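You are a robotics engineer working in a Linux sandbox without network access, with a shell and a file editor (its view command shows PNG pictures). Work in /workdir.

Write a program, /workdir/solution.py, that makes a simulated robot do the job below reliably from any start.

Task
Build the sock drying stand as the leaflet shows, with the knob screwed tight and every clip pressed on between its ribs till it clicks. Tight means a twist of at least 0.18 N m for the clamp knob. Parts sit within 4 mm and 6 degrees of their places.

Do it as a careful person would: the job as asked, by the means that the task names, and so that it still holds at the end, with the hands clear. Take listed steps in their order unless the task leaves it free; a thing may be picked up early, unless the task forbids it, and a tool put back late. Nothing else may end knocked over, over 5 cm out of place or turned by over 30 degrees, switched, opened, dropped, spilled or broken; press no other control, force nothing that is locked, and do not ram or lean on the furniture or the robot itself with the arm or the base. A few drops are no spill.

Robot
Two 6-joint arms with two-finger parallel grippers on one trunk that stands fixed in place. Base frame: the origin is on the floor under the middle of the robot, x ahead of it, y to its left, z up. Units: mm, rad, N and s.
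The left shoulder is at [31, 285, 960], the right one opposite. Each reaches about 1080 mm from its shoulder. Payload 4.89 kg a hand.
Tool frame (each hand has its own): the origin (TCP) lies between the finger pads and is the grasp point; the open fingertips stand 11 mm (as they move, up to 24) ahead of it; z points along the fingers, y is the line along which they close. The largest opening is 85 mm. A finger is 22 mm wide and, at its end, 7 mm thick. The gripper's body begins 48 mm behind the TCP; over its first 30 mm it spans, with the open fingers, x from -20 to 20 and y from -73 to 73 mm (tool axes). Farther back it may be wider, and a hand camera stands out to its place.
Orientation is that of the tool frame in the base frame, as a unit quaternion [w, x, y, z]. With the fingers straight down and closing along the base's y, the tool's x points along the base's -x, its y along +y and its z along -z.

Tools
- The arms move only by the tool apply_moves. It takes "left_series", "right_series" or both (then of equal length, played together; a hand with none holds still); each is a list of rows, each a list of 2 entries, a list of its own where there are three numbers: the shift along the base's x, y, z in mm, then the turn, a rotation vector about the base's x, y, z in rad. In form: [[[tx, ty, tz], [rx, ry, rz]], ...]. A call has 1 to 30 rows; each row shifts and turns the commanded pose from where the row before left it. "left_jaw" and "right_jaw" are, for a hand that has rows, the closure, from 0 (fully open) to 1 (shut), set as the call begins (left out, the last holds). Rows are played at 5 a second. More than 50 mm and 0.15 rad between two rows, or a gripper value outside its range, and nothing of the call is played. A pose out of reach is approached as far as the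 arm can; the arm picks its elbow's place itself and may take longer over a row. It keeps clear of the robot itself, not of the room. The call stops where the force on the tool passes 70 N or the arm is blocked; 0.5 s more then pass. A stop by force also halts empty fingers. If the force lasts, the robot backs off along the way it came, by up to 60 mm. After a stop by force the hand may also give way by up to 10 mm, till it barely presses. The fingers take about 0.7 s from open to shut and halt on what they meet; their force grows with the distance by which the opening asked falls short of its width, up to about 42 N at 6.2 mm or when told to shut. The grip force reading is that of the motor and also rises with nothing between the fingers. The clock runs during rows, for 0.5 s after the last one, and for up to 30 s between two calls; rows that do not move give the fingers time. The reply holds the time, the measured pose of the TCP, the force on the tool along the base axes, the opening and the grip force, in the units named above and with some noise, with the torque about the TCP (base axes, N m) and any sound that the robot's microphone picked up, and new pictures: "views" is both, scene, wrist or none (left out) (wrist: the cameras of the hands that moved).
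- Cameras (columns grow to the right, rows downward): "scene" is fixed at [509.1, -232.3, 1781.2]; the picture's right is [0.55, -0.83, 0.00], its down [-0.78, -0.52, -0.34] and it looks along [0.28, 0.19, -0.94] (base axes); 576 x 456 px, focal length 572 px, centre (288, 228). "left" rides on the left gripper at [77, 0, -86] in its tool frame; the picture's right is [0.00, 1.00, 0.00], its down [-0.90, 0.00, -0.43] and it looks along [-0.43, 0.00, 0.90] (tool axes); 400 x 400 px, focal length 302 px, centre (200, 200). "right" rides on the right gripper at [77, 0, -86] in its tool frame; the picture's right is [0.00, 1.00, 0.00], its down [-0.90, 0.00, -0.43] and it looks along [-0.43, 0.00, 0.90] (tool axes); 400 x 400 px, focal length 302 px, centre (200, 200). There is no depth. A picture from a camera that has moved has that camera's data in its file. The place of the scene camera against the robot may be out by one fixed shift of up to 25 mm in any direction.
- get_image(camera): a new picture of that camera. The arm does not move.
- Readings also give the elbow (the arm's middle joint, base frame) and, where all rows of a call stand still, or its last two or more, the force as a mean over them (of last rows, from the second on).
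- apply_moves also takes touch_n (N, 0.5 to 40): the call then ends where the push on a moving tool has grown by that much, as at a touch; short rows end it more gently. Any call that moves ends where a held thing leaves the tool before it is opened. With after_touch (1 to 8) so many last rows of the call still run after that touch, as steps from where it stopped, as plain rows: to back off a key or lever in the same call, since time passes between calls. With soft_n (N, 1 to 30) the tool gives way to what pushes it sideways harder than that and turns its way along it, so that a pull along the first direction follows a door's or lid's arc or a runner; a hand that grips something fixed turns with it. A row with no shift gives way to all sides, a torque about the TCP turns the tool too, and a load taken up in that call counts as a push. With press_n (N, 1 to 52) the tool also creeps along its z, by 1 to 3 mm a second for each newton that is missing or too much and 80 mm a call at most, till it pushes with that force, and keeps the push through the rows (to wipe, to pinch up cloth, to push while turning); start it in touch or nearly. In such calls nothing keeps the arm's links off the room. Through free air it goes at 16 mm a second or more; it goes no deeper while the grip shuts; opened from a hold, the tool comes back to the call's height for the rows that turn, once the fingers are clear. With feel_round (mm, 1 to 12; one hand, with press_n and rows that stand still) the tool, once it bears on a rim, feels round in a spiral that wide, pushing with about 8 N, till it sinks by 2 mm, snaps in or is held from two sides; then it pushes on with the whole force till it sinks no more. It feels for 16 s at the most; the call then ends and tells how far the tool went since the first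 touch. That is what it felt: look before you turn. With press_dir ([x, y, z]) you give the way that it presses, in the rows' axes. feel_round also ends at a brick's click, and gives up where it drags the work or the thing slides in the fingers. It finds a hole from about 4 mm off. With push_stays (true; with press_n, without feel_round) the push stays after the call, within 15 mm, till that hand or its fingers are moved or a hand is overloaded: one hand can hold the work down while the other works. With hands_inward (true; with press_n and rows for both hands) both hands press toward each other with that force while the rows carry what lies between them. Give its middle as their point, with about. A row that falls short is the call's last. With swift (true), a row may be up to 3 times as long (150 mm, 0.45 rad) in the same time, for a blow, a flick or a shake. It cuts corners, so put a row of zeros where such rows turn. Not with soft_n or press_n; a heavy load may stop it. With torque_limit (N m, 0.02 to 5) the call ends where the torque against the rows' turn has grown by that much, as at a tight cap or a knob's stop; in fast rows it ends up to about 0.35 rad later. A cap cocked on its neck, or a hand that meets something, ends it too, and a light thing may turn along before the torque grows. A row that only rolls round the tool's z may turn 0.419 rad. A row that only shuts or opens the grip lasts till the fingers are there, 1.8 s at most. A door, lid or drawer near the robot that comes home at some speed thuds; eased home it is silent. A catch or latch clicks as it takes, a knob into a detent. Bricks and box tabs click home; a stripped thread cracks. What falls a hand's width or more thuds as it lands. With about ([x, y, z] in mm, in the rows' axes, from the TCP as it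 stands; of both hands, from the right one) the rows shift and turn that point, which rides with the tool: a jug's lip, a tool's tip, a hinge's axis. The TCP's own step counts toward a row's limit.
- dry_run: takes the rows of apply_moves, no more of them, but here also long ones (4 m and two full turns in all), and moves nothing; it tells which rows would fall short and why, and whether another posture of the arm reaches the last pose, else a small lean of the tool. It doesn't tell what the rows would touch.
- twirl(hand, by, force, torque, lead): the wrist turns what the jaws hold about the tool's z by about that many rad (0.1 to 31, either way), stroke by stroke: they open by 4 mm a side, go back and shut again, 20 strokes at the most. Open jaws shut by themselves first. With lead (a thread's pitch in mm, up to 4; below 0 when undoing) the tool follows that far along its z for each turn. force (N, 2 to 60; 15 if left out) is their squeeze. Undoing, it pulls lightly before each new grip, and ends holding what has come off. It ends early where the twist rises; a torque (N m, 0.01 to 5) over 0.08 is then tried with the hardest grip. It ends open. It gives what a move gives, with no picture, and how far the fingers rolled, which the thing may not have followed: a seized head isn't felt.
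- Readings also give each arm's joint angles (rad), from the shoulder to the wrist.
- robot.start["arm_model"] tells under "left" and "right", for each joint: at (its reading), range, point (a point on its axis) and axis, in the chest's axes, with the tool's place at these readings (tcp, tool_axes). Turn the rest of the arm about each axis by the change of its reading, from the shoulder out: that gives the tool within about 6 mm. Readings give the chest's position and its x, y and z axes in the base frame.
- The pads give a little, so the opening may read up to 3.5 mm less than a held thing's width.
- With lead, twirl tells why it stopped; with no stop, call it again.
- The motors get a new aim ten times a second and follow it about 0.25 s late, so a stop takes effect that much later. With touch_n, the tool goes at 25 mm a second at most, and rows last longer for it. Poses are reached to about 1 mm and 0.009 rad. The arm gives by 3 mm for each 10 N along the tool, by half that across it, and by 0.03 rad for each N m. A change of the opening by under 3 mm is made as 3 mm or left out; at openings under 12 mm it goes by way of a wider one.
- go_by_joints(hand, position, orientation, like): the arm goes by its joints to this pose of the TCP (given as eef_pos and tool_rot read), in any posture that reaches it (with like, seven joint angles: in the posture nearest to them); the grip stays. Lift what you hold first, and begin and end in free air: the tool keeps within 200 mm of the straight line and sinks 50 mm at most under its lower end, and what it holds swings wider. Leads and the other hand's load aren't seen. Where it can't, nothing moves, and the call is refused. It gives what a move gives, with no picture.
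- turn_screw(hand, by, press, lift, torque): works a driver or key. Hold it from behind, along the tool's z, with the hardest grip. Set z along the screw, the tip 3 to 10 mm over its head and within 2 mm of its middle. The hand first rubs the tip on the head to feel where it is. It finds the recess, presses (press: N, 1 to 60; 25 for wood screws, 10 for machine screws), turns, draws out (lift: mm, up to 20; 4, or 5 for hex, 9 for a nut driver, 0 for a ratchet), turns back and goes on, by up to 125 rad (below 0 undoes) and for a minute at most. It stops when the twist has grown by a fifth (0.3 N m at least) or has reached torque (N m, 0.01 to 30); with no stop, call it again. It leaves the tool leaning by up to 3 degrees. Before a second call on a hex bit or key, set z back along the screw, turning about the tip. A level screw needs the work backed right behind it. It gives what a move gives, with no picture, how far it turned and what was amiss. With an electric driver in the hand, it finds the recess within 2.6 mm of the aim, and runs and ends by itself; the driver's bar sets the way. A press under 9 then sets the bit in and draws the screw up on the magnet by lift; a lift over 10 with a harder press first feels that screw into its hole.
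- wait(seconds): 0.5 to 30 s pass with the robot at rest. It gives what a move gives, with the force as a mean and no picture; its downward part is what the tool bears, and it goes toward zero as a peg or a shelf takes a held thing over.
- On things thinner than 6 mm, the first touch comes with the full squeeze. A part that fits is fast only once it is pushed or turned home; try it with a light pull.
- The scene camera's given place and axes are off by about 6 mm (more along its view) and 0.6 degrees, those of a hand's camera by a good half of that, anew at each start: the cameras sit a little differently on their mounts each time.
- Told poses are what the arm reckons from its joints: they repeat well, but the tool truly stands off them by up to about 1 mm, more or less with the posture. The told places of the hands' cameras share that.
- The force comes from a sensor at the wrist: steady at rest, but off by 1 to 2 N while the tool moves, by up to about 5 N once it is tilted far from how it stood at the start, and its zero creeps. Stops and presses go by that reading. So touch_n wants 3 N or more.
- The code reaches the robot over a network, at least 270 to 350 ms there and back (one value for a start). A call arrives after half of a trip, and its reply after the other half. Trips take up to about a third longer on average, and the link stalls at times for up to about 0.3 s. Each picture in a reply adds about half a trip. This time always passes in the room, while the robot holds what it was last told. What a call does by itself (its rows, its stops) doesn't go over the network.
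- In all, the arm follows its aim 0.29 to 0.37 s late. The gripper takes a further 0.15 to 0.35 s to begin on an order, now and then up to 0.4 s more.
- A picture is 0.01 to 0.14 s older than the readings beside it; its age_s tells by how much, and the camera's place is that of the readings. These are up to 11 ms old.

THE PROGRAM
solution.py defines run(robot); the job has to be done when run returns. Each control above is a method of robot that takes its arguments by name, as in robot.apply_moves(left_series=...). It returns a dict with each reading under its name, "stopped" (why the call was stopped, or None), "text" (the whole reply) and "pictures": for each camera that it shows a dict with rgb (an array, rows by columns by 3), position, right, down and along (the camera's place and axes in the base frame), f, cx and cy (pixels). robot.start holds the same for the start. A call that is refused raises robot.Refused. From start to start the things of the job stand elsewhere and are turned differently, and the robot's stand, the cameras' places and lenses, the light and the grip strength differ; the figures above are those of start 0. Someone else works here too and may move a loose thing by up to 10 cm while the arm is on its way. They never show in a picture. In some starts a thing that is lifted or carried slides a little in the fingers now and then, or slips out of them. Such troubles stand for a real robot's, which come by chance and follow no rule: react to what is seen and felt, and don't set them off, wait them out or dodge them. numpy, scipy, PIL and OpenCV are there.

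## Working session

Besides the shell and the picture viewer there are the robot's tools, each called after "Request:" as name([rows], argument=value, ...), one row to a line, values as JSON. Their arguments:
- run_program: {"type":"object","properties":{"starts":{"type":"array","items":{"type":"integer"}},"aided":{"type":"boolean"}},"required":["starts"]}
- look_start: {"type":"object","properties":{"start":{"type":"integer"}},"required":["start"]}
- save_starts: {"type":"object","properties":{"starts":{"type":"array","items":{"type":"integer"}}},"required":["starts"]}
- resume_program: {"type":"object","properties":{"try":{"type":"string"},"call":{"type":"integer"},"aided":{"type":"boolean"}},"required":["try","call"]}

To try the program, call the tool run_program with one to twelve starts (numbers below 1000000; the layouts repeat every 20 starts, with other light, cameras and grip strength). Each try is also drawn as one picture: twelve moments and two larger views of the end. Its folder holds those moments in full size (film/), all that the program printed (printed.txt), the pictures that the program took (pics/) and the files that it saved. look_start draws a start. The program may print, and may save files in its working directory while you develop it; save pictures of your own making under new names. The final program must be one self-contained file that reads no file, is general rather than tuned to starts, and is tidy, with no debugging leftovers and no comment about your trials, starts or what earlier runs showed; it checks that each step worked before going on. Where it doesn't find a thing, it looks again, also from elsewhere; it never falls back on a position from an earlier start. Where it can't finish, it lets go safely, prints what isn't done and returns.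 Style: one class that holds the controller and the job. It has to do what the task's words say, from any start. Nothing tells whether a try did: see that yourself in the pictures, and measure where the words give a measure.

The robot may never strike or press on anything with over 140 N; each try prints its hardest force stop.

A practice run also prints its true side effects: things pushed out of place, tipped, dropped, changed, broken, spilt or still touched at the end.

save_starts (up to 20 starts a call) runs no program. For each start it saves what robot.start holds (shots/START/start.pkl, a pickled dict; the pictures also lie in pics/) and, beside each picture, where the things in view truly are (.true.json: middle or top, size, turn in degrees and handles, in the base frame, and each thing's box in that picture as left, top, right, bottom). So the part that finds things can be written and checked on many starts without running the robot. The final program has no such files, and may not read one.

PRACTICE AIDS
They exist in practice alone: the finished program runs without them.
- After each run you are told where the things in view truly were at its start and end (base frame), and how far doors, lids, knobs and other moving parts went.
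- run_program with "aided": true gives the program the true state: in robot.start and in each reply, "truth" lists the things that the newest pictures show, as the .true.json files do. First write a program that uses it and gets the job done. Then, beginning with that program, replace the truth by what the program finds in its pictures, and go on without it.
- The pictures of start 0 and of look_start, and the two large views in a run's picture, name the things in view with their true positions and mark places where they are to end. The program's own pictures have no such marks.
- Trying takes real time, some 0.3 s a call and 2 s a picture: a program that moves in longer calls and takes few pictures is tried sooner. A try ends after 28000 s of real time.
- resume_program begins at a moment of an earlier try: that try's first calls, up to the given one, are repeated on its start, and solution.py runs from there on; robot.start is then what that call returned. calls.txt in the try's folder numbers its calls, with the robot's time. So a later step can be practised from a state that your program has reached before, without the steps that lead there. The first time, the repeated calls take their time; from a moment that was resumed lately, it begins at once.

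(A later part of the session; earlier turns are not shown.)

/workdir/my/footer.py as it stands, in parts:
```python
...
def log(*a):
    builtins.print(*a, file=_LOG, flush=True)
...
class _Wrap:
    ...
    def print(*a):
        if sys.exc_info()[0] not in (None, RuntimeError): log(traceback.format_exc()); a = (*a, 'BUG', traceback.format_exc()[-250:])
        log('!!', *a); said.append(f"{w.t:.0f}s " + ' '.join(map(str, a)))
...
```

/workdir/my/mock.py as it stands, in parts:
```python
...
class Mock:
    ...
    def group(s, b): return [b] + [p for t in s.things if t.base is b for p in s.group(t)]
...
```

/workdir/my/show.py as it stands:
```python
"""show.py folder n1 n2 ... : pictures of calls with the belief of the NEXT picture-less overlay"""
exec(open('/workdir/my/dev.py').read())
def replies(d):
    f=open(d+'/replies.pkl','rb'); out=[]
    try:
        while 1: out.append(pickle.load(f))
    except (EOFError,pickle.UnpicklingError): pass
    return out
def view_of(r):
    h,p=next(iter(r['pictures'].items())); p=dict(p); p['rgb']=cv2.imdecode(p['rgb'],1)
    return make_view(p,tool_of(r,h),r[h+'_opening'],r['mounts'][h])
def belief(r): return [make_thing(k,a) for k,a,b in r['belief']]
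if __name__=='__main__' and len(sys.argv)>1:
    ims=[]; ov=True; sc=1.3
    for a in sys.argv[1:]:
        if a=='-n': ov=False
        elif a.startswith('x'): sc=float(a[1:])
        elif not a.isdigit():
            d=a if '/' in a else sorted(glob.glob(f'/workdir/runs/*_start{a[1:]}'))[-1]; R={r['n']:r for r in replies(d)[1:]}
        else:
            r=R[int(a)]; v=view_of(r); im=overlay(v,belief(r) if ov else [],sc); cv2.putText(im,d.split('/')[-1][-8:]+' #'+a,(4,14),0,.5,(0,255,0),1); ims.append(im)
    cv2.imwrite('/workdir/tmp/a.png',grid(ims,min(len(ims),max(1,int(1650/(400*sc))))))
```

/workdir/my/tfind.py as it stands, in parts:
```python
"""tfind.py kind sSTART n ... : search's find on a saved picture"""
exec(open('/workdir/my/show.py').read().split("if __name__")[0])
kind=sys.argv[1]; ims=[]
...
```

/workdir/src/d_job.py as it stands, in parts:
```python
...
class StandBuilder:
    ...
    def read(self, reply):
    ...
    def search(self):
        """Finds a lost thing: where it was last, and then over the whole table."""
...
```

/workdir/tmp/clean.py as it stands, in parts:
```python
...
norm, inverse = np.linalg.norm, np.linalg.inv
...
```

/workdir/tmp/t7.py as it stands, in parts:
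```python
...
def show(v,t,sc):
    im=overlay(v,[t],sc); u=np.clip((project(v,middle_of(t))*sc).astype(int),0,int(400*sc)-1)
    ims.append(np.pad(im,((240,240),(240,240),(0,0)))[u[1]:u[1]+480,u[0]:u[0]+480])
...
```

```bash
cd /workdir && python tmp/clips.py 103 105 106 107 114 118 119 2>&1 | cut -c1-130 | tail -n +2 | head -c 9000
```

```text
103 159 b r T along  0.0 across  0.1 dz 39.5 dyaw  0 ctilt0 atilt0 ayaw-105 az953.0 tooltilt 15 g38 -45.0/3
103 169 b r T along  1.0 across  0.4 dz 40.8 dyaw  0 ctilt0 atilt0 ayaw  75 az953.0 tooltilt 15 g39 -46.1/2
103 180 b r T along -1.3 across  0.1 dz 40.4 dyaw  0 ctilt1 atilt0 ayaw 166 az952.0 tooltilt  0 g38 -45.5/1
103 189 b r T along  0.6 across -0.1 dz 40.8 dyaw  0 ctilt1 atilt0 ayaw -14 az953.0 tooltilt 15 g38 -46.9/1
103 200 y r T along -1.6 across -0.5 dz 40.4 dyaw  0 ctilt0 atilt0 ayaw-105 az952.0 tooltilt  0 g38 -45.6/2
103 210 y r T along  0.1 across  0.7 dz 41.6 dyaw  0 ctilt0 atilt0 ayaw  76 az953.0 tooltilt 30 g39 -48.3/3
103 220 y r T along -0.0 across  0.0 dz 38.3 dyaw  1 ctilt0 atilt0 ayaw -13 az952.0 tooltilt 30 g39 -43.6/0
103 236 y r T along -0.3 across  0.1 dz 37.7 dyaw  0 ctilt3 atilt0 ayaw 166 az953.0 tooltilt 30 g39 -45.6/1
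105 162 b r T along -1.3 across -0.0 dz 39.8 dyaw -1 ctilt0 atilt0 ayaw-104 az953.0 tooltilt  0 g26 -45.4/2
105 172 b r T along  0.1 across  0.0 dz 40.7 dyaw -1 ctilt1 atilt0 ayaw  76 az952.0 tooltilt 15 g25 -46.0/1
105 182 b r T along  0.7 across  0.1 dz 39.9 dyaw -1 ctilt1 atilt0 ayaw -13 az952.0 tooltilt  0 g26 -45.5/2
105 199 b r T along  0.1 across -0.7 dz 40.5 dyaw -1 ctilt1 atilt1 ayaw 168 az954.0 tooltilt 30 g26 -44.9/-1
105 220 b r T along -6.7 across  0.4 dz 45.2 dyaw -1 ctilt13 atilt0 ayaw 168 az952.0 tooltilt 30 g25 -45.6/0
105 230 y r T along -0.1 across -0.3 dz 41.8 dyaw -1 ctilt1 atilt0 ayaw-103 az952.0 tooltilt  0 g26 -48.5/2
105 240 y r T along -0.4 across  0.3 dz 39.8 dyaw -1 ctilt0 atilt1 ayaw  77 az954.0 tooltilt 15 g26 -46.1/0
105 249 y r T along -0.1 across -1.0 dz 40.6 dyaw  0 ctilt1 atilt0 ayaw 168 az952.0 tooltilt  0 g26 -45.1/1
105 259 y r T along  0.5 across  0.8 dz 40.0 dyaw  0 ctilt1 atilt0 ayaw -13 az953.0 tooltilt 30 g26 -47.1/0
106 148 b r T along  0.7 across  0.0 dz 40.4 dyaw  0 ctilt0 atilt0 ayaw  74 az952.0 tooltilt  0 g44 -46.7/0
106 157 b r T along -1.0 across  0.2 dz 41.6 dyaw -1 ctilt1 atilt0 ayaw-105 az952.0 tooltilt  0 g44 -46.0/1
106 168 b r T along -1.3 across -0.8 dz 40.6 dyaw  0 ctilt2 atilt0 ayaw -15 az952.0 tooltilt 30 g44 -45.2/2
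106 186 b r T along -0.7 across -0.6 dz 39.9 dyaw  0 ctilt2 atilt0 ayaw 166 az952.0 tooltilt 30 g44 -45.4/2
106 196 y r T along  1.4 across  0.2 dz 40.9 dyaw  0 ctilt1 atilt0 ayaw-104 az952.0 tooltilt  1 g44 -47.0/2
106 206 y r T along  0.1 across -0.2 dz 41.0 dyaw  0 ctilt1 atilt1 ayaw  76 az954.0 tooltilt 15 g44 -47.3/2
106 216 y r T along -0.1 across -0.5 dz 40.1 dyaw -1 ctilt0 atilt0 ayaw 166 az952.0 tooltilt 30 g44 -46.2/2
106 233 y r T along  0.3 across  1.8 dz 39.4 dyaw  2 ctilt1 atilt0 ayaw -14 az953.0 tooltilt 30 g44 -45.7/3
107 148 b r T along -0.7 across  0.2 dz 40.4 dyaw  0 ctilt1 atilt0 ayaw 162 az953.0 tooltilt  0 g24 -46.1/1
107 157 b r T along  0.4 across -0.1 dz 38.5 dyaw  1 ctilt0 atilt0 ayaw -18 az953.0 tooltilt  0 g24 -45.3/0
107 166 b r T along  1.3 across  0.3 dz 41.5 dyaw  0 ctilt0 atilt0 ayaw-107 az952.0 tooltilt  0 g24 -46.4/1
107 175 b r T along  0.8 across  0.3 dz 42.0 dyaw  1 ctilt0 atilt0 ayaw  73 az952.0 tooltilt 30 g24 -47.0/-1
107 184 y r T along -0.3 across -0.0 dz 40.6 dyaw  1 ctilt0 atilt0 ayaw-107 az952.0 tooltilt  0 g24 -46.6/2
107 194 y r T along -0.3 across -0.8 dz 40.4 dyaw  0 ctilt1 atilt0 ayaw  74 az953.0 tooltilt 30 g24 -46.1/3
107 214 y r T along -0.7 across -0.4 dz 40.4 dyaw -1 ctilt0 atilt0 ayaw 164 az952.0 tooltilt  0 g24 -47.3/1
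107 230 y r T along  1.3 across  1.3 dz 40.2 dyaw  1 ctilt0 atilt0 ayaw -17 az953.0 tooltilt 15 g24 -47.5/1
114 195 b r T along -0.4 across  0.0 dz 41.5 dyaw  1 ctilt0 atilt0 ayaw  60 az952.0 tooltilt  0 g28 -45.8/2
114 205 b r T along  0.5 across -0.3 dz 40.3 dyaw  0 ctilt0 atilt0 ayaw-125 az952.0 tooltilt  0 g28 -45.1/1
114 215 b r T along  1.9 across -0.5 dz 40.5 dyaw  0 ctilt1 atilt0 ayaw -29 az952.0 tooltilt  0 g28 -43.9/1
114 236 b r T along -1.2 across -0.5 dz 40.4 dyaw -2 ctilt0 atilt0 ayaw 151 az952.0 tooltilt 15 g27 -45.2/0
114 246 y r T along  0.0 across -0.1 dz 40.7 dyaw -1 ctilt0 atilt0 ayaw -29 az952.0 tooltilt 15 g28 -45.4/1
114 256 y r T along -0.1 across -0.1 dz 41.8 dyaw  0 ctilt0 atilt1 ayaw 150 az954.0 tooltilt 30 g28 -46.1/0
114 273 y r T along  0.8 across -0.2 dz 40.7 dyaw  0 ctilt0 atilt0 ayaw  60 az952.0 tooltilt 15 g27 -47.5/1
114 290 y r T along -0.9 across  0.4 dz 41.5 dyaw  0 ctilt1 atilt1 ayaw-124 az954.0 tooltilt  0 g28 -46.4/1
118 147 b r T along -1.4 across  0.1 dz 40.1 dyaw  0 ctilt0 atilt0 ayaw 161 az953.0 tooltilt  0 g37 -45.7/2
118 157 b r T along  1.6 across -0.4 dz 40.2 dyaw  0 ctilt1 atilt0 ayaw -20 az952.0 tooltilt  0 g37 -45.6/3
118 167 b r T along -2.1 across  0.1 dz 41.0 dyaw  0 ctilt1 atilt0 ayaw-109 az952.0 tooltilt  1 g37 -45.7/2
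118 176 b r T along  0.1 across -0.7 dz 40.0 dyaw  1 ctilt0 atilt0 ayaw  71 az952.0 tooltilt 30 g37 -45.8/4
118 186 y r T along -0.0 across -0.2 dz 40.9 dyaw  0 ctilt0 atilt0 ayaw  71 az953.0 tooltilt 15 g37 -48.3/4
118 196 y r T along -0.5 across  0.3 dz 42.7 dyaw  1 ctilt1 atilt1 ayaw-109 az954.0 tooltilt 30 g36 -47.4/0
118 213 y r T along -0.2 across -0.7 dz 41.8 dyaw  0 ctilt1 atilt0 ayaw 162 az952.0 tooltilt  0 g37 -46.4/2
118 230 y r T along  0.3 across  0.1 dz 40.6 dyaw -1 ctilt0 atilt0 ayaw -19 az953.0 tooltilt 15 g36 -47.5/3
119 146 b r T along -1.9 across -0.3 dz 39.7 dyaw  0 ctilt0 atilt0 ayaw 165 az952.0 tooltilt  0 g31 -43.5/0
119 156 b r T along  1.1 across  0.1 dz 40.1 dyaw -1 ctilt0 atilt0 ayaw -15 az952.0 tooltilt  0 g31 -45.1/2
119 166 b r T along -1.6 across -0.2 dz 40.3 dyaw -1 ctilt0 atilt0 ayaw-104 az952.0 tooltilt  0 g31 -45.3/2
119 185 b l T along  3.1 across -0.5 dz 41.2 dyaw  0 ctilt1 atilt0 ayaw  75 az952.0 tooltilt 30 g31 -44.1/1
119 201 y r T along  0.2 across -0.8 dz 39.6 dyaw  0 ctilt0 atilt0 ayaw-104 az952.0 tooltilt 15 g31 -45.9/2
119 211 y r T along -0.7 across  0.9 dz 42.4 dyaw  1 ctilt1 atilt1 ayaw  75 az954.0 tooltilt 15 g31 -47.2/2
119 228 y r T along -1.0 across -0.4 dz 40.5 dyaw  0 ctilt1 atilt0 ayaw 166 az952.0 tooltilt  0 g30 -42.9/-1
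119 245 y r T along -0.7 across  1.0 dz 40.4 dyaw -1 ctilt1 atilt0 ayaw -15 az953.0 tooltilt 15 g30 -46.8/3
```

```bash
cd /workdir && cat > tmp/rib.py <<'E'
import pickle,glob,re,sys,numpy as np
from scipy.spatial.transform import Rotation as R
def load(d):
    f=open(d+'/replies.pkl','rb'); out=[pickle.load(f)]
    while 1:
        try: out.append(pickle.load(f))
        except EOFError: return out
for d in sorted(glob.glob('runs/010_start*')):
    rs=load(d); L=open(d+'/log.txt').read().split('\n')
    for i,l in enumerate(L):
        m=re.match(r'\s+push_home (blue|yellow)@\[(.*?)\] -> (\w+)',l)
        if not m: continue
        n=int(re.match(r'\s+#(\d+)',L[i-1]).group(1))
        if 'press_n' not in rs[n+1]['args']: continue
        k=n
        while not rs[k].get('pictures'): k-=1
        h='left' if 'left_series' in rs[k]['args'] else 'right'
        T=rs[k]['truth']; T=T['things'] if isinstance(T,dict) else T
        p0=np.array(rs[k][h+'_eef_pos'])
        clip=min([t for t in T if m.group(1) in t['name']],key=lambda t:np.linalg.norm(t['centre']-p0))
        arms=[t for t in T if 'stand arm' in t['name']]
        c=np.array(clip['centre'])+np.array(rs[k+2][h+'_eef_pos'])-p0
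        def loc(t):
            a=np.radians(t['yaw']); u=np.array([np.cos(a),np.sin(a),0]); v=np.array([-u[1],u[0],0]); w=c-t['centre']
            return w@u+62-(52 if m.group(1)=='blue' else 108), w@v, w[2],u
        arm=min(arms,key=lambda t:np.hypot(*loc(t)[:2])); a=loc(arm); u=a[3]
        F0,T0=(np.array(rs[k+2][h+s]) for s in ('_contact_force','_wrist_torque'))
        r0=np.array(clip['centre'])+[0,0,21.5]-p0   # bridge underside from TCP
        out=[]; j=n+1
        while 'views' not in rs[j]['args'] or rs[j]['args']['views']=='none':
            if 'press_n' in rs[j]['args']:
                F,Tq=(np.array(rs[j][h+s]) for s in ('_contact_force','_wrist_torque'))
                F=F-F0; Tq=(Tq-T0)*1000-np.cross(r0,F)
                out.append(f"{np.cross([0,0,1],Tq)@u/F[2]:5.1f}{'*' if 'snap' in rs[j]['text'] else ' '}")
            j+=1
        if len(out)>1 or '*' not in out[0] or '-a' in sys.argv: print(d[-3:],n,m.group(1)[0],f"along{a[0]:5.1f}",' '.join(out))
E
python tmp/rib.py; python tmp/rib.py -a | grep '^[0-9]* [0-9]* . along *[-0-9.]* *[-0-9.]*\*$' | awk '{printf "%s/%s ", $(NF-1), $NF}' | sed 's/along//g'
```

```text
102 185 b along  1.6  -9.6  -12.8   -6.0  -11.7 
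102 259 y along -3.0  -0.1    3.5    0.6    4.1    6.4    8.2    5.0 
102 282 y along -2.5   2.7    2.8    4.0    2.2    8.1    3.5    3.6 
105 199 b along  0.1  -9.8  -13.9  -11.7  -13.2   -6.0   -5.9   -1.6 
107 194 y along -0.3  -1.6  -15.5*
109 199 b along -2.0  -7.4   -6.6   -4.1   -9.8   -1.5   -5.1   -4.1 
110 302 y along  0.8  -5.3   -8.2   -8.1   -4.5   -4.0   -4.6   -3.2 
110 335 y along -4.0   1.8   -3.0   -1.3    3.9   -1.7    0.8   -0.2 
114 215 b along  1.9  -8.7   -9.2   -4.0   -7.7 
117 203 b along -2.0  -7.6  -10.2   -3.2   -7.4   -1.0   -3.7   -3.4 
117 312 y along -1.6   4.3   -0.1   -0.6   -1.1   -3.5   -3.1   -2.5 
118 230 y along  0.3  -1.7  -19.6*
119 185 b along  3.1  11.4    5.2 
0.7/-10.7* -0.4/-16.3* 0.9/-15.7* -0.5/-19.4* 0.9/-18.1* 0.0/-16.7* 1.0/-10.6* 0.6/-21.9* -1.6/-20.1* 0.1/-29.6* -0.3/-10.9* -1.3/-9.6* 0.1/-10.6* 0.7/-16.8* -6.7/6.2* -0.1/-8.9* -0.1/-10.3* 0.5/-5.1* -1.0/-18.1* -1.3/-14.2* -0.7/1.1* 1.4/-18.0* 0.1/-30.0* -0.1/-19.1* 0.3/-24.9* 1.3/-14.1* 0.6/-16.6* -0.7/-14.9* -3.0/-11.4* -0.8/-0.0* -0.4/-24.5* 0.5/-6.1* -1.2/-5.4* 0.0/-18.6* -0.1/-10.7* 0.8/-16.2* -0.9/-7.9* -1.2/-10.9* 0.6/-19.4* -0.7/-21.0* 0.4/-12.7* -0.8/-26.8* -3.1/14.0* -1.4/-0.3* 1.6/-15.4* 0.1/-15.3* -0.0/-27.0* -0.5/-13.5* -0.2/-11.1* -1.9/-8.1* 1.1/-8.2* -1.6/-5.9* 0.2/-20.0* -0.7/-15.9* -1.0/-18.7* -0.7/-9.4* 
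```

```bash
cd /workdir && cat > tmp/slips.py <<'E'
import re,glob
for d in sorted(glob.glob('runs/0*_start*')):
    try: L=open(d+'/log.txt').read().split('\n')
    except: continue
    for i,l in enumerate(L):
        m=re.search(r'!! Setback: the (\w+) slipped',l)
        if not m: continue
        k=m.group(1)
        call=[x for x in L[:i] if re.match(r'\s+#\d',x)][-2:]
        t=[float(re.search(r' t([\d.]+)',c).group(1)) for c in call]
        f=next((x for x in L[i:i+6] if 'found_seated' in x),'')
        r=next((x for x in L[i:] if re.match(rf'\s+restore {k}',x)),'')
        print(d[5:],k,re.search(r'p\[.*?\]',call[0]).group(0),'->',re.search(r'p\[.*?\]',call[1]).group(0),re.findall(r'row \d+',call[1]),re.search(r' n\d+',call[1]).group(0),f'dt{t[1]-t[0]:.1f}',re.findall(r'@\[.*?\]',f),re.findall(r'@\[.*?\]',r))
E
python tmp/slips.py; python - <<'E'
import json,glob
for n in (9,12,0,3,17):
    f=glob.glob(f'/workdir/shots/{n}/pics/*scene*.true.json')[0]
    T=json.load(open(f)); T=T['things'] if isinstance(T,dict) else T
    print(n,[(t['name'],t.get('centre') or t.get('top'),t['size'],t.get('yaw')) for t in T if not any(k in t['name'] for k in ('clip','stand arm','knob','hub','pole'))])
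E
```

```text
009_start100 yellow p[763.9, -455.2, 762.6] -> p[763.8, -431.9, 838.8] ['row 5']  n24 dt1.8 [] ['@[784.0, -426.0, 748.0]']
009_start101 pole p[726.0, -20.9, 933.5] -> p[677.8, 317.9, 871.9] ['row 20']  n22 dt5.2 [] ['@[565.0, 347.0, 753.0]']
009_start104 arm p[819.6, 460.3, 793.4] -> p[828.2, 428.2, 875.6] ['row 4']  n20 dt2.0 [] ['@[810.0, 487.0, 764.0]']
009_start104 arm p[861.7, 209.7, 769.5] -> p[784.0, 214.9, 892.9] ['row 16']  n30 dt4.3 [] ['@[837.0, 180.0, 746.0]']
009_start110 arm p[847.2, 246.5, 769.1] -> p[761.5, 199.5, 896.9] ['row 27']  n28 dt6.1 [] ['@[659.0, 151.0, 746.0]']
009_start116 blue p[797.8, -207.4, 801.3] -> p[740.8, -205.5, 1071.1] ['row 9']  n19 dt2.9 [] ['@[763.0, -324.0, 748.0]']
009_start117 pole p[789.2, 209.6, 769.6] -> p[731.0, 114.3, 970.7] ['row 20']  n26 dt5.1 [] ['@[778.0, 87.0, 753.0]']
009_start118 yellow p[727.2, -323.5, 873.2] -> p[727.2, -322.9, 862.6] ['row 6']  n18 dt2.3 [] []
009_start119 pole p[668.8, 308.0, 770.5] -> p[699.9, 72.3, 972.8] ['row 25']  n29 dt6.1 [] ['@[709.0, 71.0, 753.0]']
009_start119 pole p[668.3, 249.6, 771.1] -> p[720.7, 10.6, 933.3] ['row 23']  n25 dt5.6 [] ['@[760.0, 135.0, 764.0]']
009_start119 pole p[763.7, 32.4, 783.0] -> p[767.7, 143.1, 846.3] ['row 6']  n13 dt2.1 [] ['@[747.0, 154.0, 753.0]']
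009_start119 pole p[668.6, 243.6, 766.8] -> p[671.1, 244.1, 862.5] ['row 4']  n25 dt1.9 [] ['@[670.0, 364.0, 753.0]']
010_start103 arm p[783.9, 237.9, 838.7] -> p[784.7, 238.0, 772.3] ['row 16']  n18 dt4.2 ['@[751.0, 311.0, 751.0]'] ['@[760.0, 314.0, 746.0]']
010_start109 blue p[703.9, -295.5, 764.4] -> p[643.0, -292.0, 1070.7] ['row 17']  n27 dt4.6 ['@[657.0, -297.0, 1008.0]'] []
010_start110 arm p[939.7, 123.9, 769.6] -> p[802.9, 179.4, 851.0] ['row 28']  n30 dt6.3 ['@[872.0, 202.0, 820.0]'] ['@[896.0, 149.0, 746.0]']
010_start117 yellow p[717.7, 300.4, 801.4] -> p[717.4, 267.0, 914.5] ['row 5']  n18 dt1.8 ['@[717.0, 267.0, 853.0]'] ['@[719.0, 325.0, 748.0]']
9 [('stand foot', [902.0, 94.0, 762.0], [170.0, 170.0, 44.0], 179.0)]
12 [('stand foot', [740.0, -21.0, 762.0], [170.0, 170.0, 44.0], 79.0)]
0 [('stand foot', [884.0, -57.0, 762.0], [170.0, 170.0, 44.0], -145.0)]
3 [('stand foot', [851.0, 27.0, 762.0], [170.0, 170.0, 44.0], 155.0)]
17 [('stand foot', [884.0, 171.0, 762.0], [170.0, 170.0, 44.0], 23.0)]
```

View /workdir/runs/010_start109/film.png

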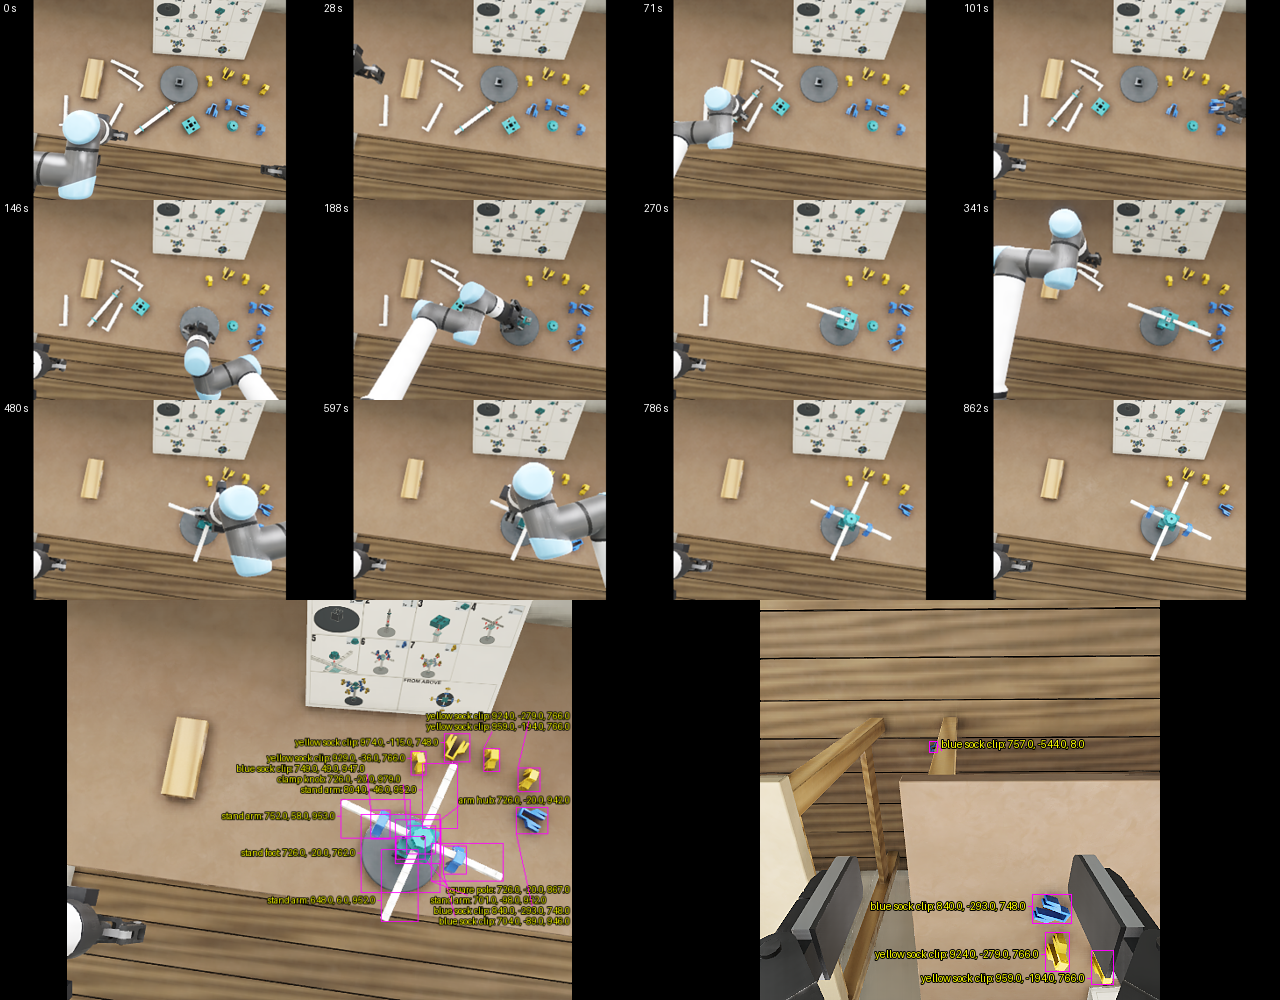

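```bash
cd /workdir && sed -n 160,215p runs/010_start112/log.txt | sed 's/right joints allow.*//; s/left joints allow.*//' | cut -c1-230; python - <<'E'
exec(open('/workdir/my/show.py').read().split("if __name__")[0])
R=replies('runs/010_start112')
for r in R[1:]:
    if r['stopped'] and 'block' in r['stopped']: print(r['n'],r['text'])
E
```

```text
    #91 t289.2 cpu0.0 r n3 {'press_n': 12, 'press_dir': [0, 0, -1]} p[704.5, -88.2, 984.8] F[-1.6, -4.5, 1.6] Tz0.02 o12.0 g32.0  
    #92 t290.3 cpu0.0 r n1 {} p[704.6, -88.2, 984.7] F[-0.8, -4.6, 1.2] Tz0.02 o12.0 g31.6  
  push_home arm@[709.0, -61.0, 957.0] -> True err[-1.0, 5.2, -48.8] yaw-103/-103.0 tilt0/0
    #93 t292.5 cpu0.0 r n1 {'right_jaw': 0.65} p[704.6, -88.2, 984.7] F[0.0, 0.2, 0.6] Tz0.03 o30.0 g0.0  
    #94 t294.5 cpu0.0 r n5 {'views': 'wrist'} p[704.2, -86.9, 1032.2] F[0.3, 0.2, 0.0] Tz0.02 o30.0 g0.0  
  refit pole@[715.0, -46.0, 752.0] -> fit(n449 s0.77 w0.71) err[-0.4, 0.6, -0.5] yaw-13/166.0 tilt1/0
  refit hub@[713.0, -46.0, 930.0] -> fit(n448 s0.80 w0.79) err[-1.4, 0.6, -0.0] yaw-13/-14.0 tilt1/0
  refit arm@[708.0, -66.0, 954.0] -> fit(n156 s0.95 w0.70) err[-1.3, 0.8, -0.2] yaw-103/-104.0 tilt3/3
  refit arm@[717.0, -27.0, 954.0] -> fit(n55 s0.98 w0.97) err[-1.8, 0.4, 0.5] yaw77/76.0 tilt2/3
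  fit_seated arm@[708.0, -66.0, 954.0] -> fit(n156 s0.98 w0.98) err[-1.3, 0.8, -0.2] yaw-103/-104.0 tilt3/3
carry_out plan(arm@[685.0, 775.0, 746.0] up[0.0, -1.0, -0.0] left w8 dir[0.0, -0.71, -0.71] cost5.1 HANDOVER@[802.0, -201.0, 1071.0] seat@[732.0, -51.0, 954.0])
    #95 t298.9 cpu0.5 r n14 {} p[520.0, -450.4, 1049.5] F[0.0, 0.5, 0.0] Tz0.01 o30.0 g0.1  
    #96 t302.7 cpu0.0 l n15 {'views': 'wrist', 'left_jaw': 0.69} p[696.4, 720.9, 950.0] F[-0.4, 0.1, -0.1] Tz0.03 o26.0 g0.0 stopped in row 11 (left hand): the arm was blocked (forearm on something outside); the com 
!! Setback: stopped in row 11 (left hand): the arm was blocked (forearm on something outside); the commanded pose is now the measured one.
carry_out plan(arm@[588.0, 687.0, 746.0] up[-0.0, 1.0, 0.0] left w8 dir[0.71, -0.01, -0.71] cost4.6 HANDOVER@[678.0, 299.0, 1071.0] seat@[732.0, -51.0, 954.0])
    #97 t307.4 cpu0.4 l n16 {'views': 'wrist', 'left_jaw': 0.69} p[498.4, 687.4, 835.2] F[-0.9, 0.0, -1.2] Tz0.03 o26.0 g0.1  
  refit arm@[588.0, 687.0, 746.0] -> fit(n128 s0.27 w0.06) err[-34.9, 399.2, -0.0] yaw90/-76.0 tilt90/90
!! Setback: the arm is not where it was.
search 
  found_seated arm@[588.0, 687.0, 746.0] -> False err[-34.9, 399.2, -0.0] yaw90/-76.0 tilt90/90
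    #98 t311.0 cpu0.1 l n12 {'views': 'wrist', 'left_jaw': 0.0} p[586.1, 749.0, 962.2] F[-1.0, 0.2, -0.5] Tz-0.01 o85.2 g0.1  
    #99 t313.6 cpu0.1 l n7 {'views': 'wrist', 'left_jaw': 0.0} p[700.4, 600.3, 1020.1] F[-1.0, 0.4, -0.5] Tz0.01 o85.2 g0.1  
    #100 t317.9 cpu1.5 l n8 {'views': 'wrist', 'left_jaw': 0.0} p[700.1, 380.2, 1019.9] F[-0.8, 0.7, -0.4] Tz0.02 o85.2 g0.0  
    #101 t323.1 cpu0.1 l n20 {'views': 'wrist', 'left_jaw': 0.0} p[869.0, 584.0, 1007.7] F[-1.3, 0.1, -1.0] Tz0.0 o85.2 g0.2  
    #102 t328.3 cpu2.5 l n8 {'views': 'wrist', 'left_jaw': 0.0} p[867.1, 383.4, 1007.4] F[-0.5, 0.8, -0.8] Tz-0.02 o85.2 g0.0  
    #103 t332.2 cpu1.0 l n9 {'views': 'wrist', 'left_jaw': 0.0} p[700.2, 160.1, 1019.8] F[-1.0, 0.1, -0.1] Tz0.0 o85.2 g0.2  
    #104 t336.6 cpu1.7 l n8 {'views': 'wrist', 'left_jaw': 0.0} p[623.5, 350.8, 956.2] F[-0.6, -0.2, -0.2] Tz0.01 o85.2 g0.1  
    #105 t339.8 cpu0.1 l n10 {'views': 'wrist', 'left_jaw': 0.0} p[870.7, 183.1, 1007.1] F[-1.4, 1.1, -0.5] Tz-0.03 o85.2 g0.1  
    #106 t342.8 cpu0.1 l n9 {'views': 'wrist', 'left_jaw': 0.0} p[700.2, -60.1, 1020.7] F[-1.0, 0.0, -0.3] Tz0.02 o85.2 g0.1  
    #107 t345.8 cpu0.1 l n9 {'views': 'wrist', 'left_jaw': 0.0} p[877.4, -20.7, 1007.4] F[-1.1, 0.3, -1.2] Tz0.01 o85.2 g0.1  
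    #108 t350.2 cpu0.1 l n16 {} p[519.6, 450.3, 1049.8] F[-0.9, -0.1, -0.3] Tz-0.02 o85.2 g0.0  
    #109 t353.0 cpu0.0 r n9 {'views': 'wrist', 'right_jaw': 0.0} p[699.9, -280.4, 1019.9] F[0.1, 0.5, 0.4] Tz0.03 o85.2 g0.0  
    #110 t359.2 cpu3.3 r n9 {'views': 'wrist', 'right_jaw': 0.0} p[788.2, -33.5, 959.0] F[0.7, -0.1, 0.4] Tz0.03 o85.2 g0.1  
    #111 t363.9 cpu1.1 r n12 {'views': 'wrist', 'right_jaw': 0.0} p[736.3, 46.9, 949.8] F[1.4, -0.2, 0.2] Tz0.08 o85.2 g0.0  
    #112 t367.5 cpu0.1 r n12 {'views': 'wrist', 'right_jaw': 0.0} p[868.3, -293.6, 1007.7] F[2.3, -0.2, 0.0] Tz0.04 o85.2 g0.2  
    #113 t370.6 cpu0.1 r n9 {'views': 'wrist', 'right_jaw': 0.0} p[699.9, -499.7, 1020.3] F[0.7, 0.3, 0.1] Tz0.03 o85.2 g0.0  
    #114 t374.6 cpu0.1 r n14 {'views': 'wrist', 'right_jaw': 0.0} p[868.3, -492.6, 1007.2] F[2.1, -0.6, 0.2] Tz0.05 o85.2 g0.0  
!! Setback: the arm is nowhere to be seen.
search 
  found_seated arm@[588.0, 687.0, 746.0] -> False err[-34.9, 399.2, -0.0] yaw90/-76.0 tilt90/90
    #115 t378.2 cpu0.1 r n12 {} p[518.8, -450.2, 1049.6] F[0.9, 0.4, 0.1] Tz0.02 o85.2 g0.1  
    #116 t381.2 cpu0.0 l n10 {'views': 'wrist', 'left_jaw': 0.0} p[586.9, 749.3, 962.2] F[-1.2, -0.4, -0.4] Tz-0.02 o85.2 g0.0  
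    #117 t383.9 cpu0.2 l n7 {'views': 'wrist', 'left_jaw': 0.0} p[700.2, 599.8, 1020.1] F[-1.2, 0.1, -0.7] Tz-0.01 o85.2 g0.2  
    #118 t386.7 cpu0.1 l n8 {'views': 'wrist', 'left_jaw': 0.0} p[699.9, 379.7, 1020.0] F[-1.0, 0.4, -0.9] Tz0.0 o85.2 g0.0  
    #119 t389.5 cpu0.1 l n8 {'views': 'wrist', 'left_jaw': 0.0} p[868.5, 584.4, 1007.2] F[-1.9, -0.3, -1.4] Tz-0.01 o85.2 g0.1  
    #120 t392.1 cpu0.1 l n7 {'views': 'wrist', 'left_jaw': 0.0} p[867.5, 383.5, 1007.6] F[-1.1, 0.5, -1.7] Tz-0.01 o85.2 g0.0  
    #121 t395.1 cpu0.1 l n9 {'views': 'wrist', 'left_jaw': 0.0} p[700.4, 159.7, 1020.0] F[-0.8, 0.3, -0.6] Tz-0.02 o85.2 g0.1  
    #122 t398.8 cpu1.0 l n8 {'views': 'wrist', 'left_jaw': 0.0} p[622.1, 353.2, 956.0] F[-1.0, -0.5, -0.7] Tz-0.01 o85.2 g0.0  
    #123 t403.5 cpu1.5 l n10 {'views': 'wrist', 'left_jaw': 0.0} p[870.4, 183.6, 1007.8] F[-0.9, 0.4, -0.8] Tz-0.01 o85.2 g0.1  
    #124 t406.5 cpu0.1 l n9 {'views': 'wrist', 'left_jaw': 0.0} p[700.3, -60.7, 1020.3] F[-1.4, 0.3, -0.9] Tz0.0 o85.2 g0.1  
    #125 t410.7 cpu0.1 l n15 {} p[519.9, 450.2, 1049.8] F[-0.9, 0.0, -0.7] Tz0.01 o85.2 g0.0  
    #126 t414.7 cpu0.0 r n15 {'views': 'wrist', 'right_jaw': 0.0} p[873.1, -90.5, 1007.1] F[2.1, -0.2, -0.3] Tz0.08 o85.2 g0.1  
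    #127 t417.5 cpu0.1 r n8 {'views': 'wrist', 'right_jaw': 0.0} p[700.2, -280.5, 1020.1] F[0.7, 0.5, 0.3] Tz0.02 o85.2 g0.0  
    #128 t423.2 cpu2.9 r n8 {'views': 'wrist', 'right_jaw': 0.0} p[776.0, -48.7, 967.3] F[0.6, 0.4, 0.2] Tz0.04 o85.2 g0.1  
    #129 t430.3 cpu1.2 r n24 {'views': 'wrist', 'right_jaw': 0.0} p[747.6, -197.0, 956.6] F[0.2, 0.5, 0.6] Tz0.03 o85.2 g0.0  
    #130 t434.5 cpu1.9 r n6 {'views': 'wrist', 'right_jaw': 0.0} p[868.6, -292.9, 1007.9] F[2.1, -0.4, -0.2] Tz0.05 o85.2 g0.0  
96 time_s: 302.7
left_eef_pos: [696.4, 720.9, 950.0]
left_tool_rot: [-0.182, -0.477, 0.837, -0.197]
left_contact_force: [-0.4, 0.1, -0.1]
left_wrist_torque: [-0.04, -0.06, 0.03]
left_opening: 26.0
left_grasp_force: 0.0
left_joint angles: [-0.737, 0.78, 0.0, 0.946, 1.265, 1.272, 0.23]
left_elbow: [286.1, 615.9, 1262.0]
right_eef_pos: [520.9, -449.8, 1049.4]
right_tool_rot: [-0.004, -0.001, 1.0, 0.003]
right_contact_force: [0.4, -0.2, 0.1]
right_wrist_torque: [0.01, 0.09, 0.05]
right_opening: 30.0
right_grasp_force: 0.2
right_joint angles: [-0.36, -0.087, 0.0, 1.894, 1.796, 1.569, -0.361]
right_elbow: [27.9, -400.0, 1383.1]
left joints allow a turn about the tool's z of: [3.142, -2.793]
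the left forearm leant on something, up to 108 N
chest position: [0.1, -0.1, 960.0]
chest axes: [[1.0, 0.0001, 0.0], [-0.0001, 1.0, 0.0], [0.0, 0.0, 1.0]]
hardest press of base, trunk or arm so far: 36 N
stops so far: 1
stopped in row 11 (left hand): the arm was blocked (forearm on something outside); the commanded pose is now the measured one
```

View /workdir/runs/010_start112/film.png

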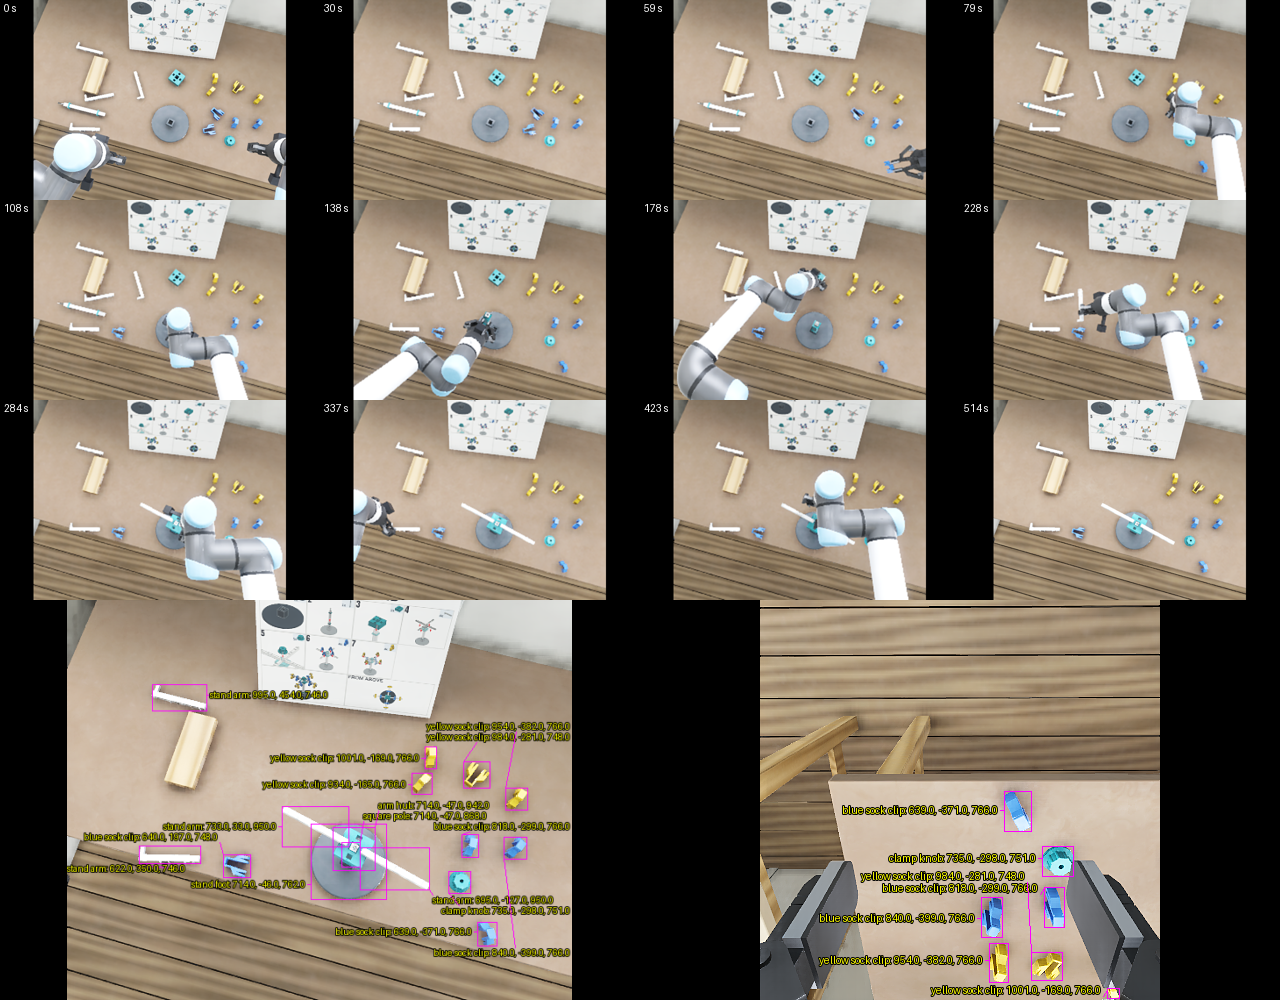

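```bash
cd /workdir && python my/show.py s112 1 2 3 96 104 102 2>&1 | tail -3; sed -n 1,14p runs/010_start112/log.txt | cut -c1-150
```

```text
survey 
    #1 t2.7 cpu0.0 l n9 {'views': 'wrist', 'left_jaw': 0.0} p[767.4, 120.3, 1075.6] F[-0.8, 0.3, 0.3] Tz-0.01 o85.2 g0.0  left joints allow a turn abo
    #2 t5.2 cpu0.1 l n7 {'views': 'wrist', 'left_jaw': 0.0} p[768.5, 319.7, 1076.3] F[-0.3, -0.3, 0.3] Tz0.0 o85.2 g0.1  left joints allow a turn abou
    #3 t7.8 cpu0.0 l n7 {'views': 'wrist', 'left_jaw': 0.0} p[767.6, 520.4, 1076.1] F[-0.7, -0.4, 0.1] Tz-0.01 o85.2 g0.0  left joints allow a turn ab
    #4 t11.0 cpu0.1 r n10 {'views': 'wrist', 'right_jaw': 0.0} p[767.5, -70.2, 1075.5] F[-0.3, 0.1, 0.4] Tz0.0 o85.2 g0.1  right joints allow a turn a
    #5 t13.5 cpu0.0 r n7 {'views': 'wrist', 'right_jaw': 0.0} p[768.3, -259.9, 1076.1] F[-0.2, 0.3, -0.3] Tz0.01 o85.2 g0.0  right joints allow a turn
    #6 t16.1 cpu0.0 r n7 {'views': 'wrist', 'right_jaw': 0.0} p[767.6, -450.1, 1076.3] F[-0.3, 0.4, 0.0] Tz0.02 o85.2 g0.0  right joints allow a turn 
search 
    #7 t29.8 cpu11.0 l n7 {} p[519.6, 450.0, 1049.7] F[-0.8, -0.4, 0.3] Tz0.02 o85.2 g0.0  left joints allow a turn about the tool's z of: [2.618, -3.
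    #8 t33.4 cpu0.0 r n13 {'views': 'wrist', 'right_jaw': 0.0} p[739.3, -21.2, 881.9] F[0.1, -0.2, -0.3] Tz0.01 o85.2 g0.0  right joints allow a turn 
  restore foot@[740.0, -21.0, 740.0] -> None err[-0.1, 0.0, 0.0] yaw77/79.0 tilt0/0
search 
  found_seated arm@[850.0, 0.0, 740.0] -> False err[37.0, -176.0, -7.5] yaw0/32.0 tilt0/90
    #9 t37.4 cpu1.7 r n6 {'views': 'wrist', 'right_jaw': 0.0} p[856.3, -27.8, 953.0] F[1.3, -0.8, -0.9] Tz0.06 o85.2 g0.0  right joints allow a turn a
```

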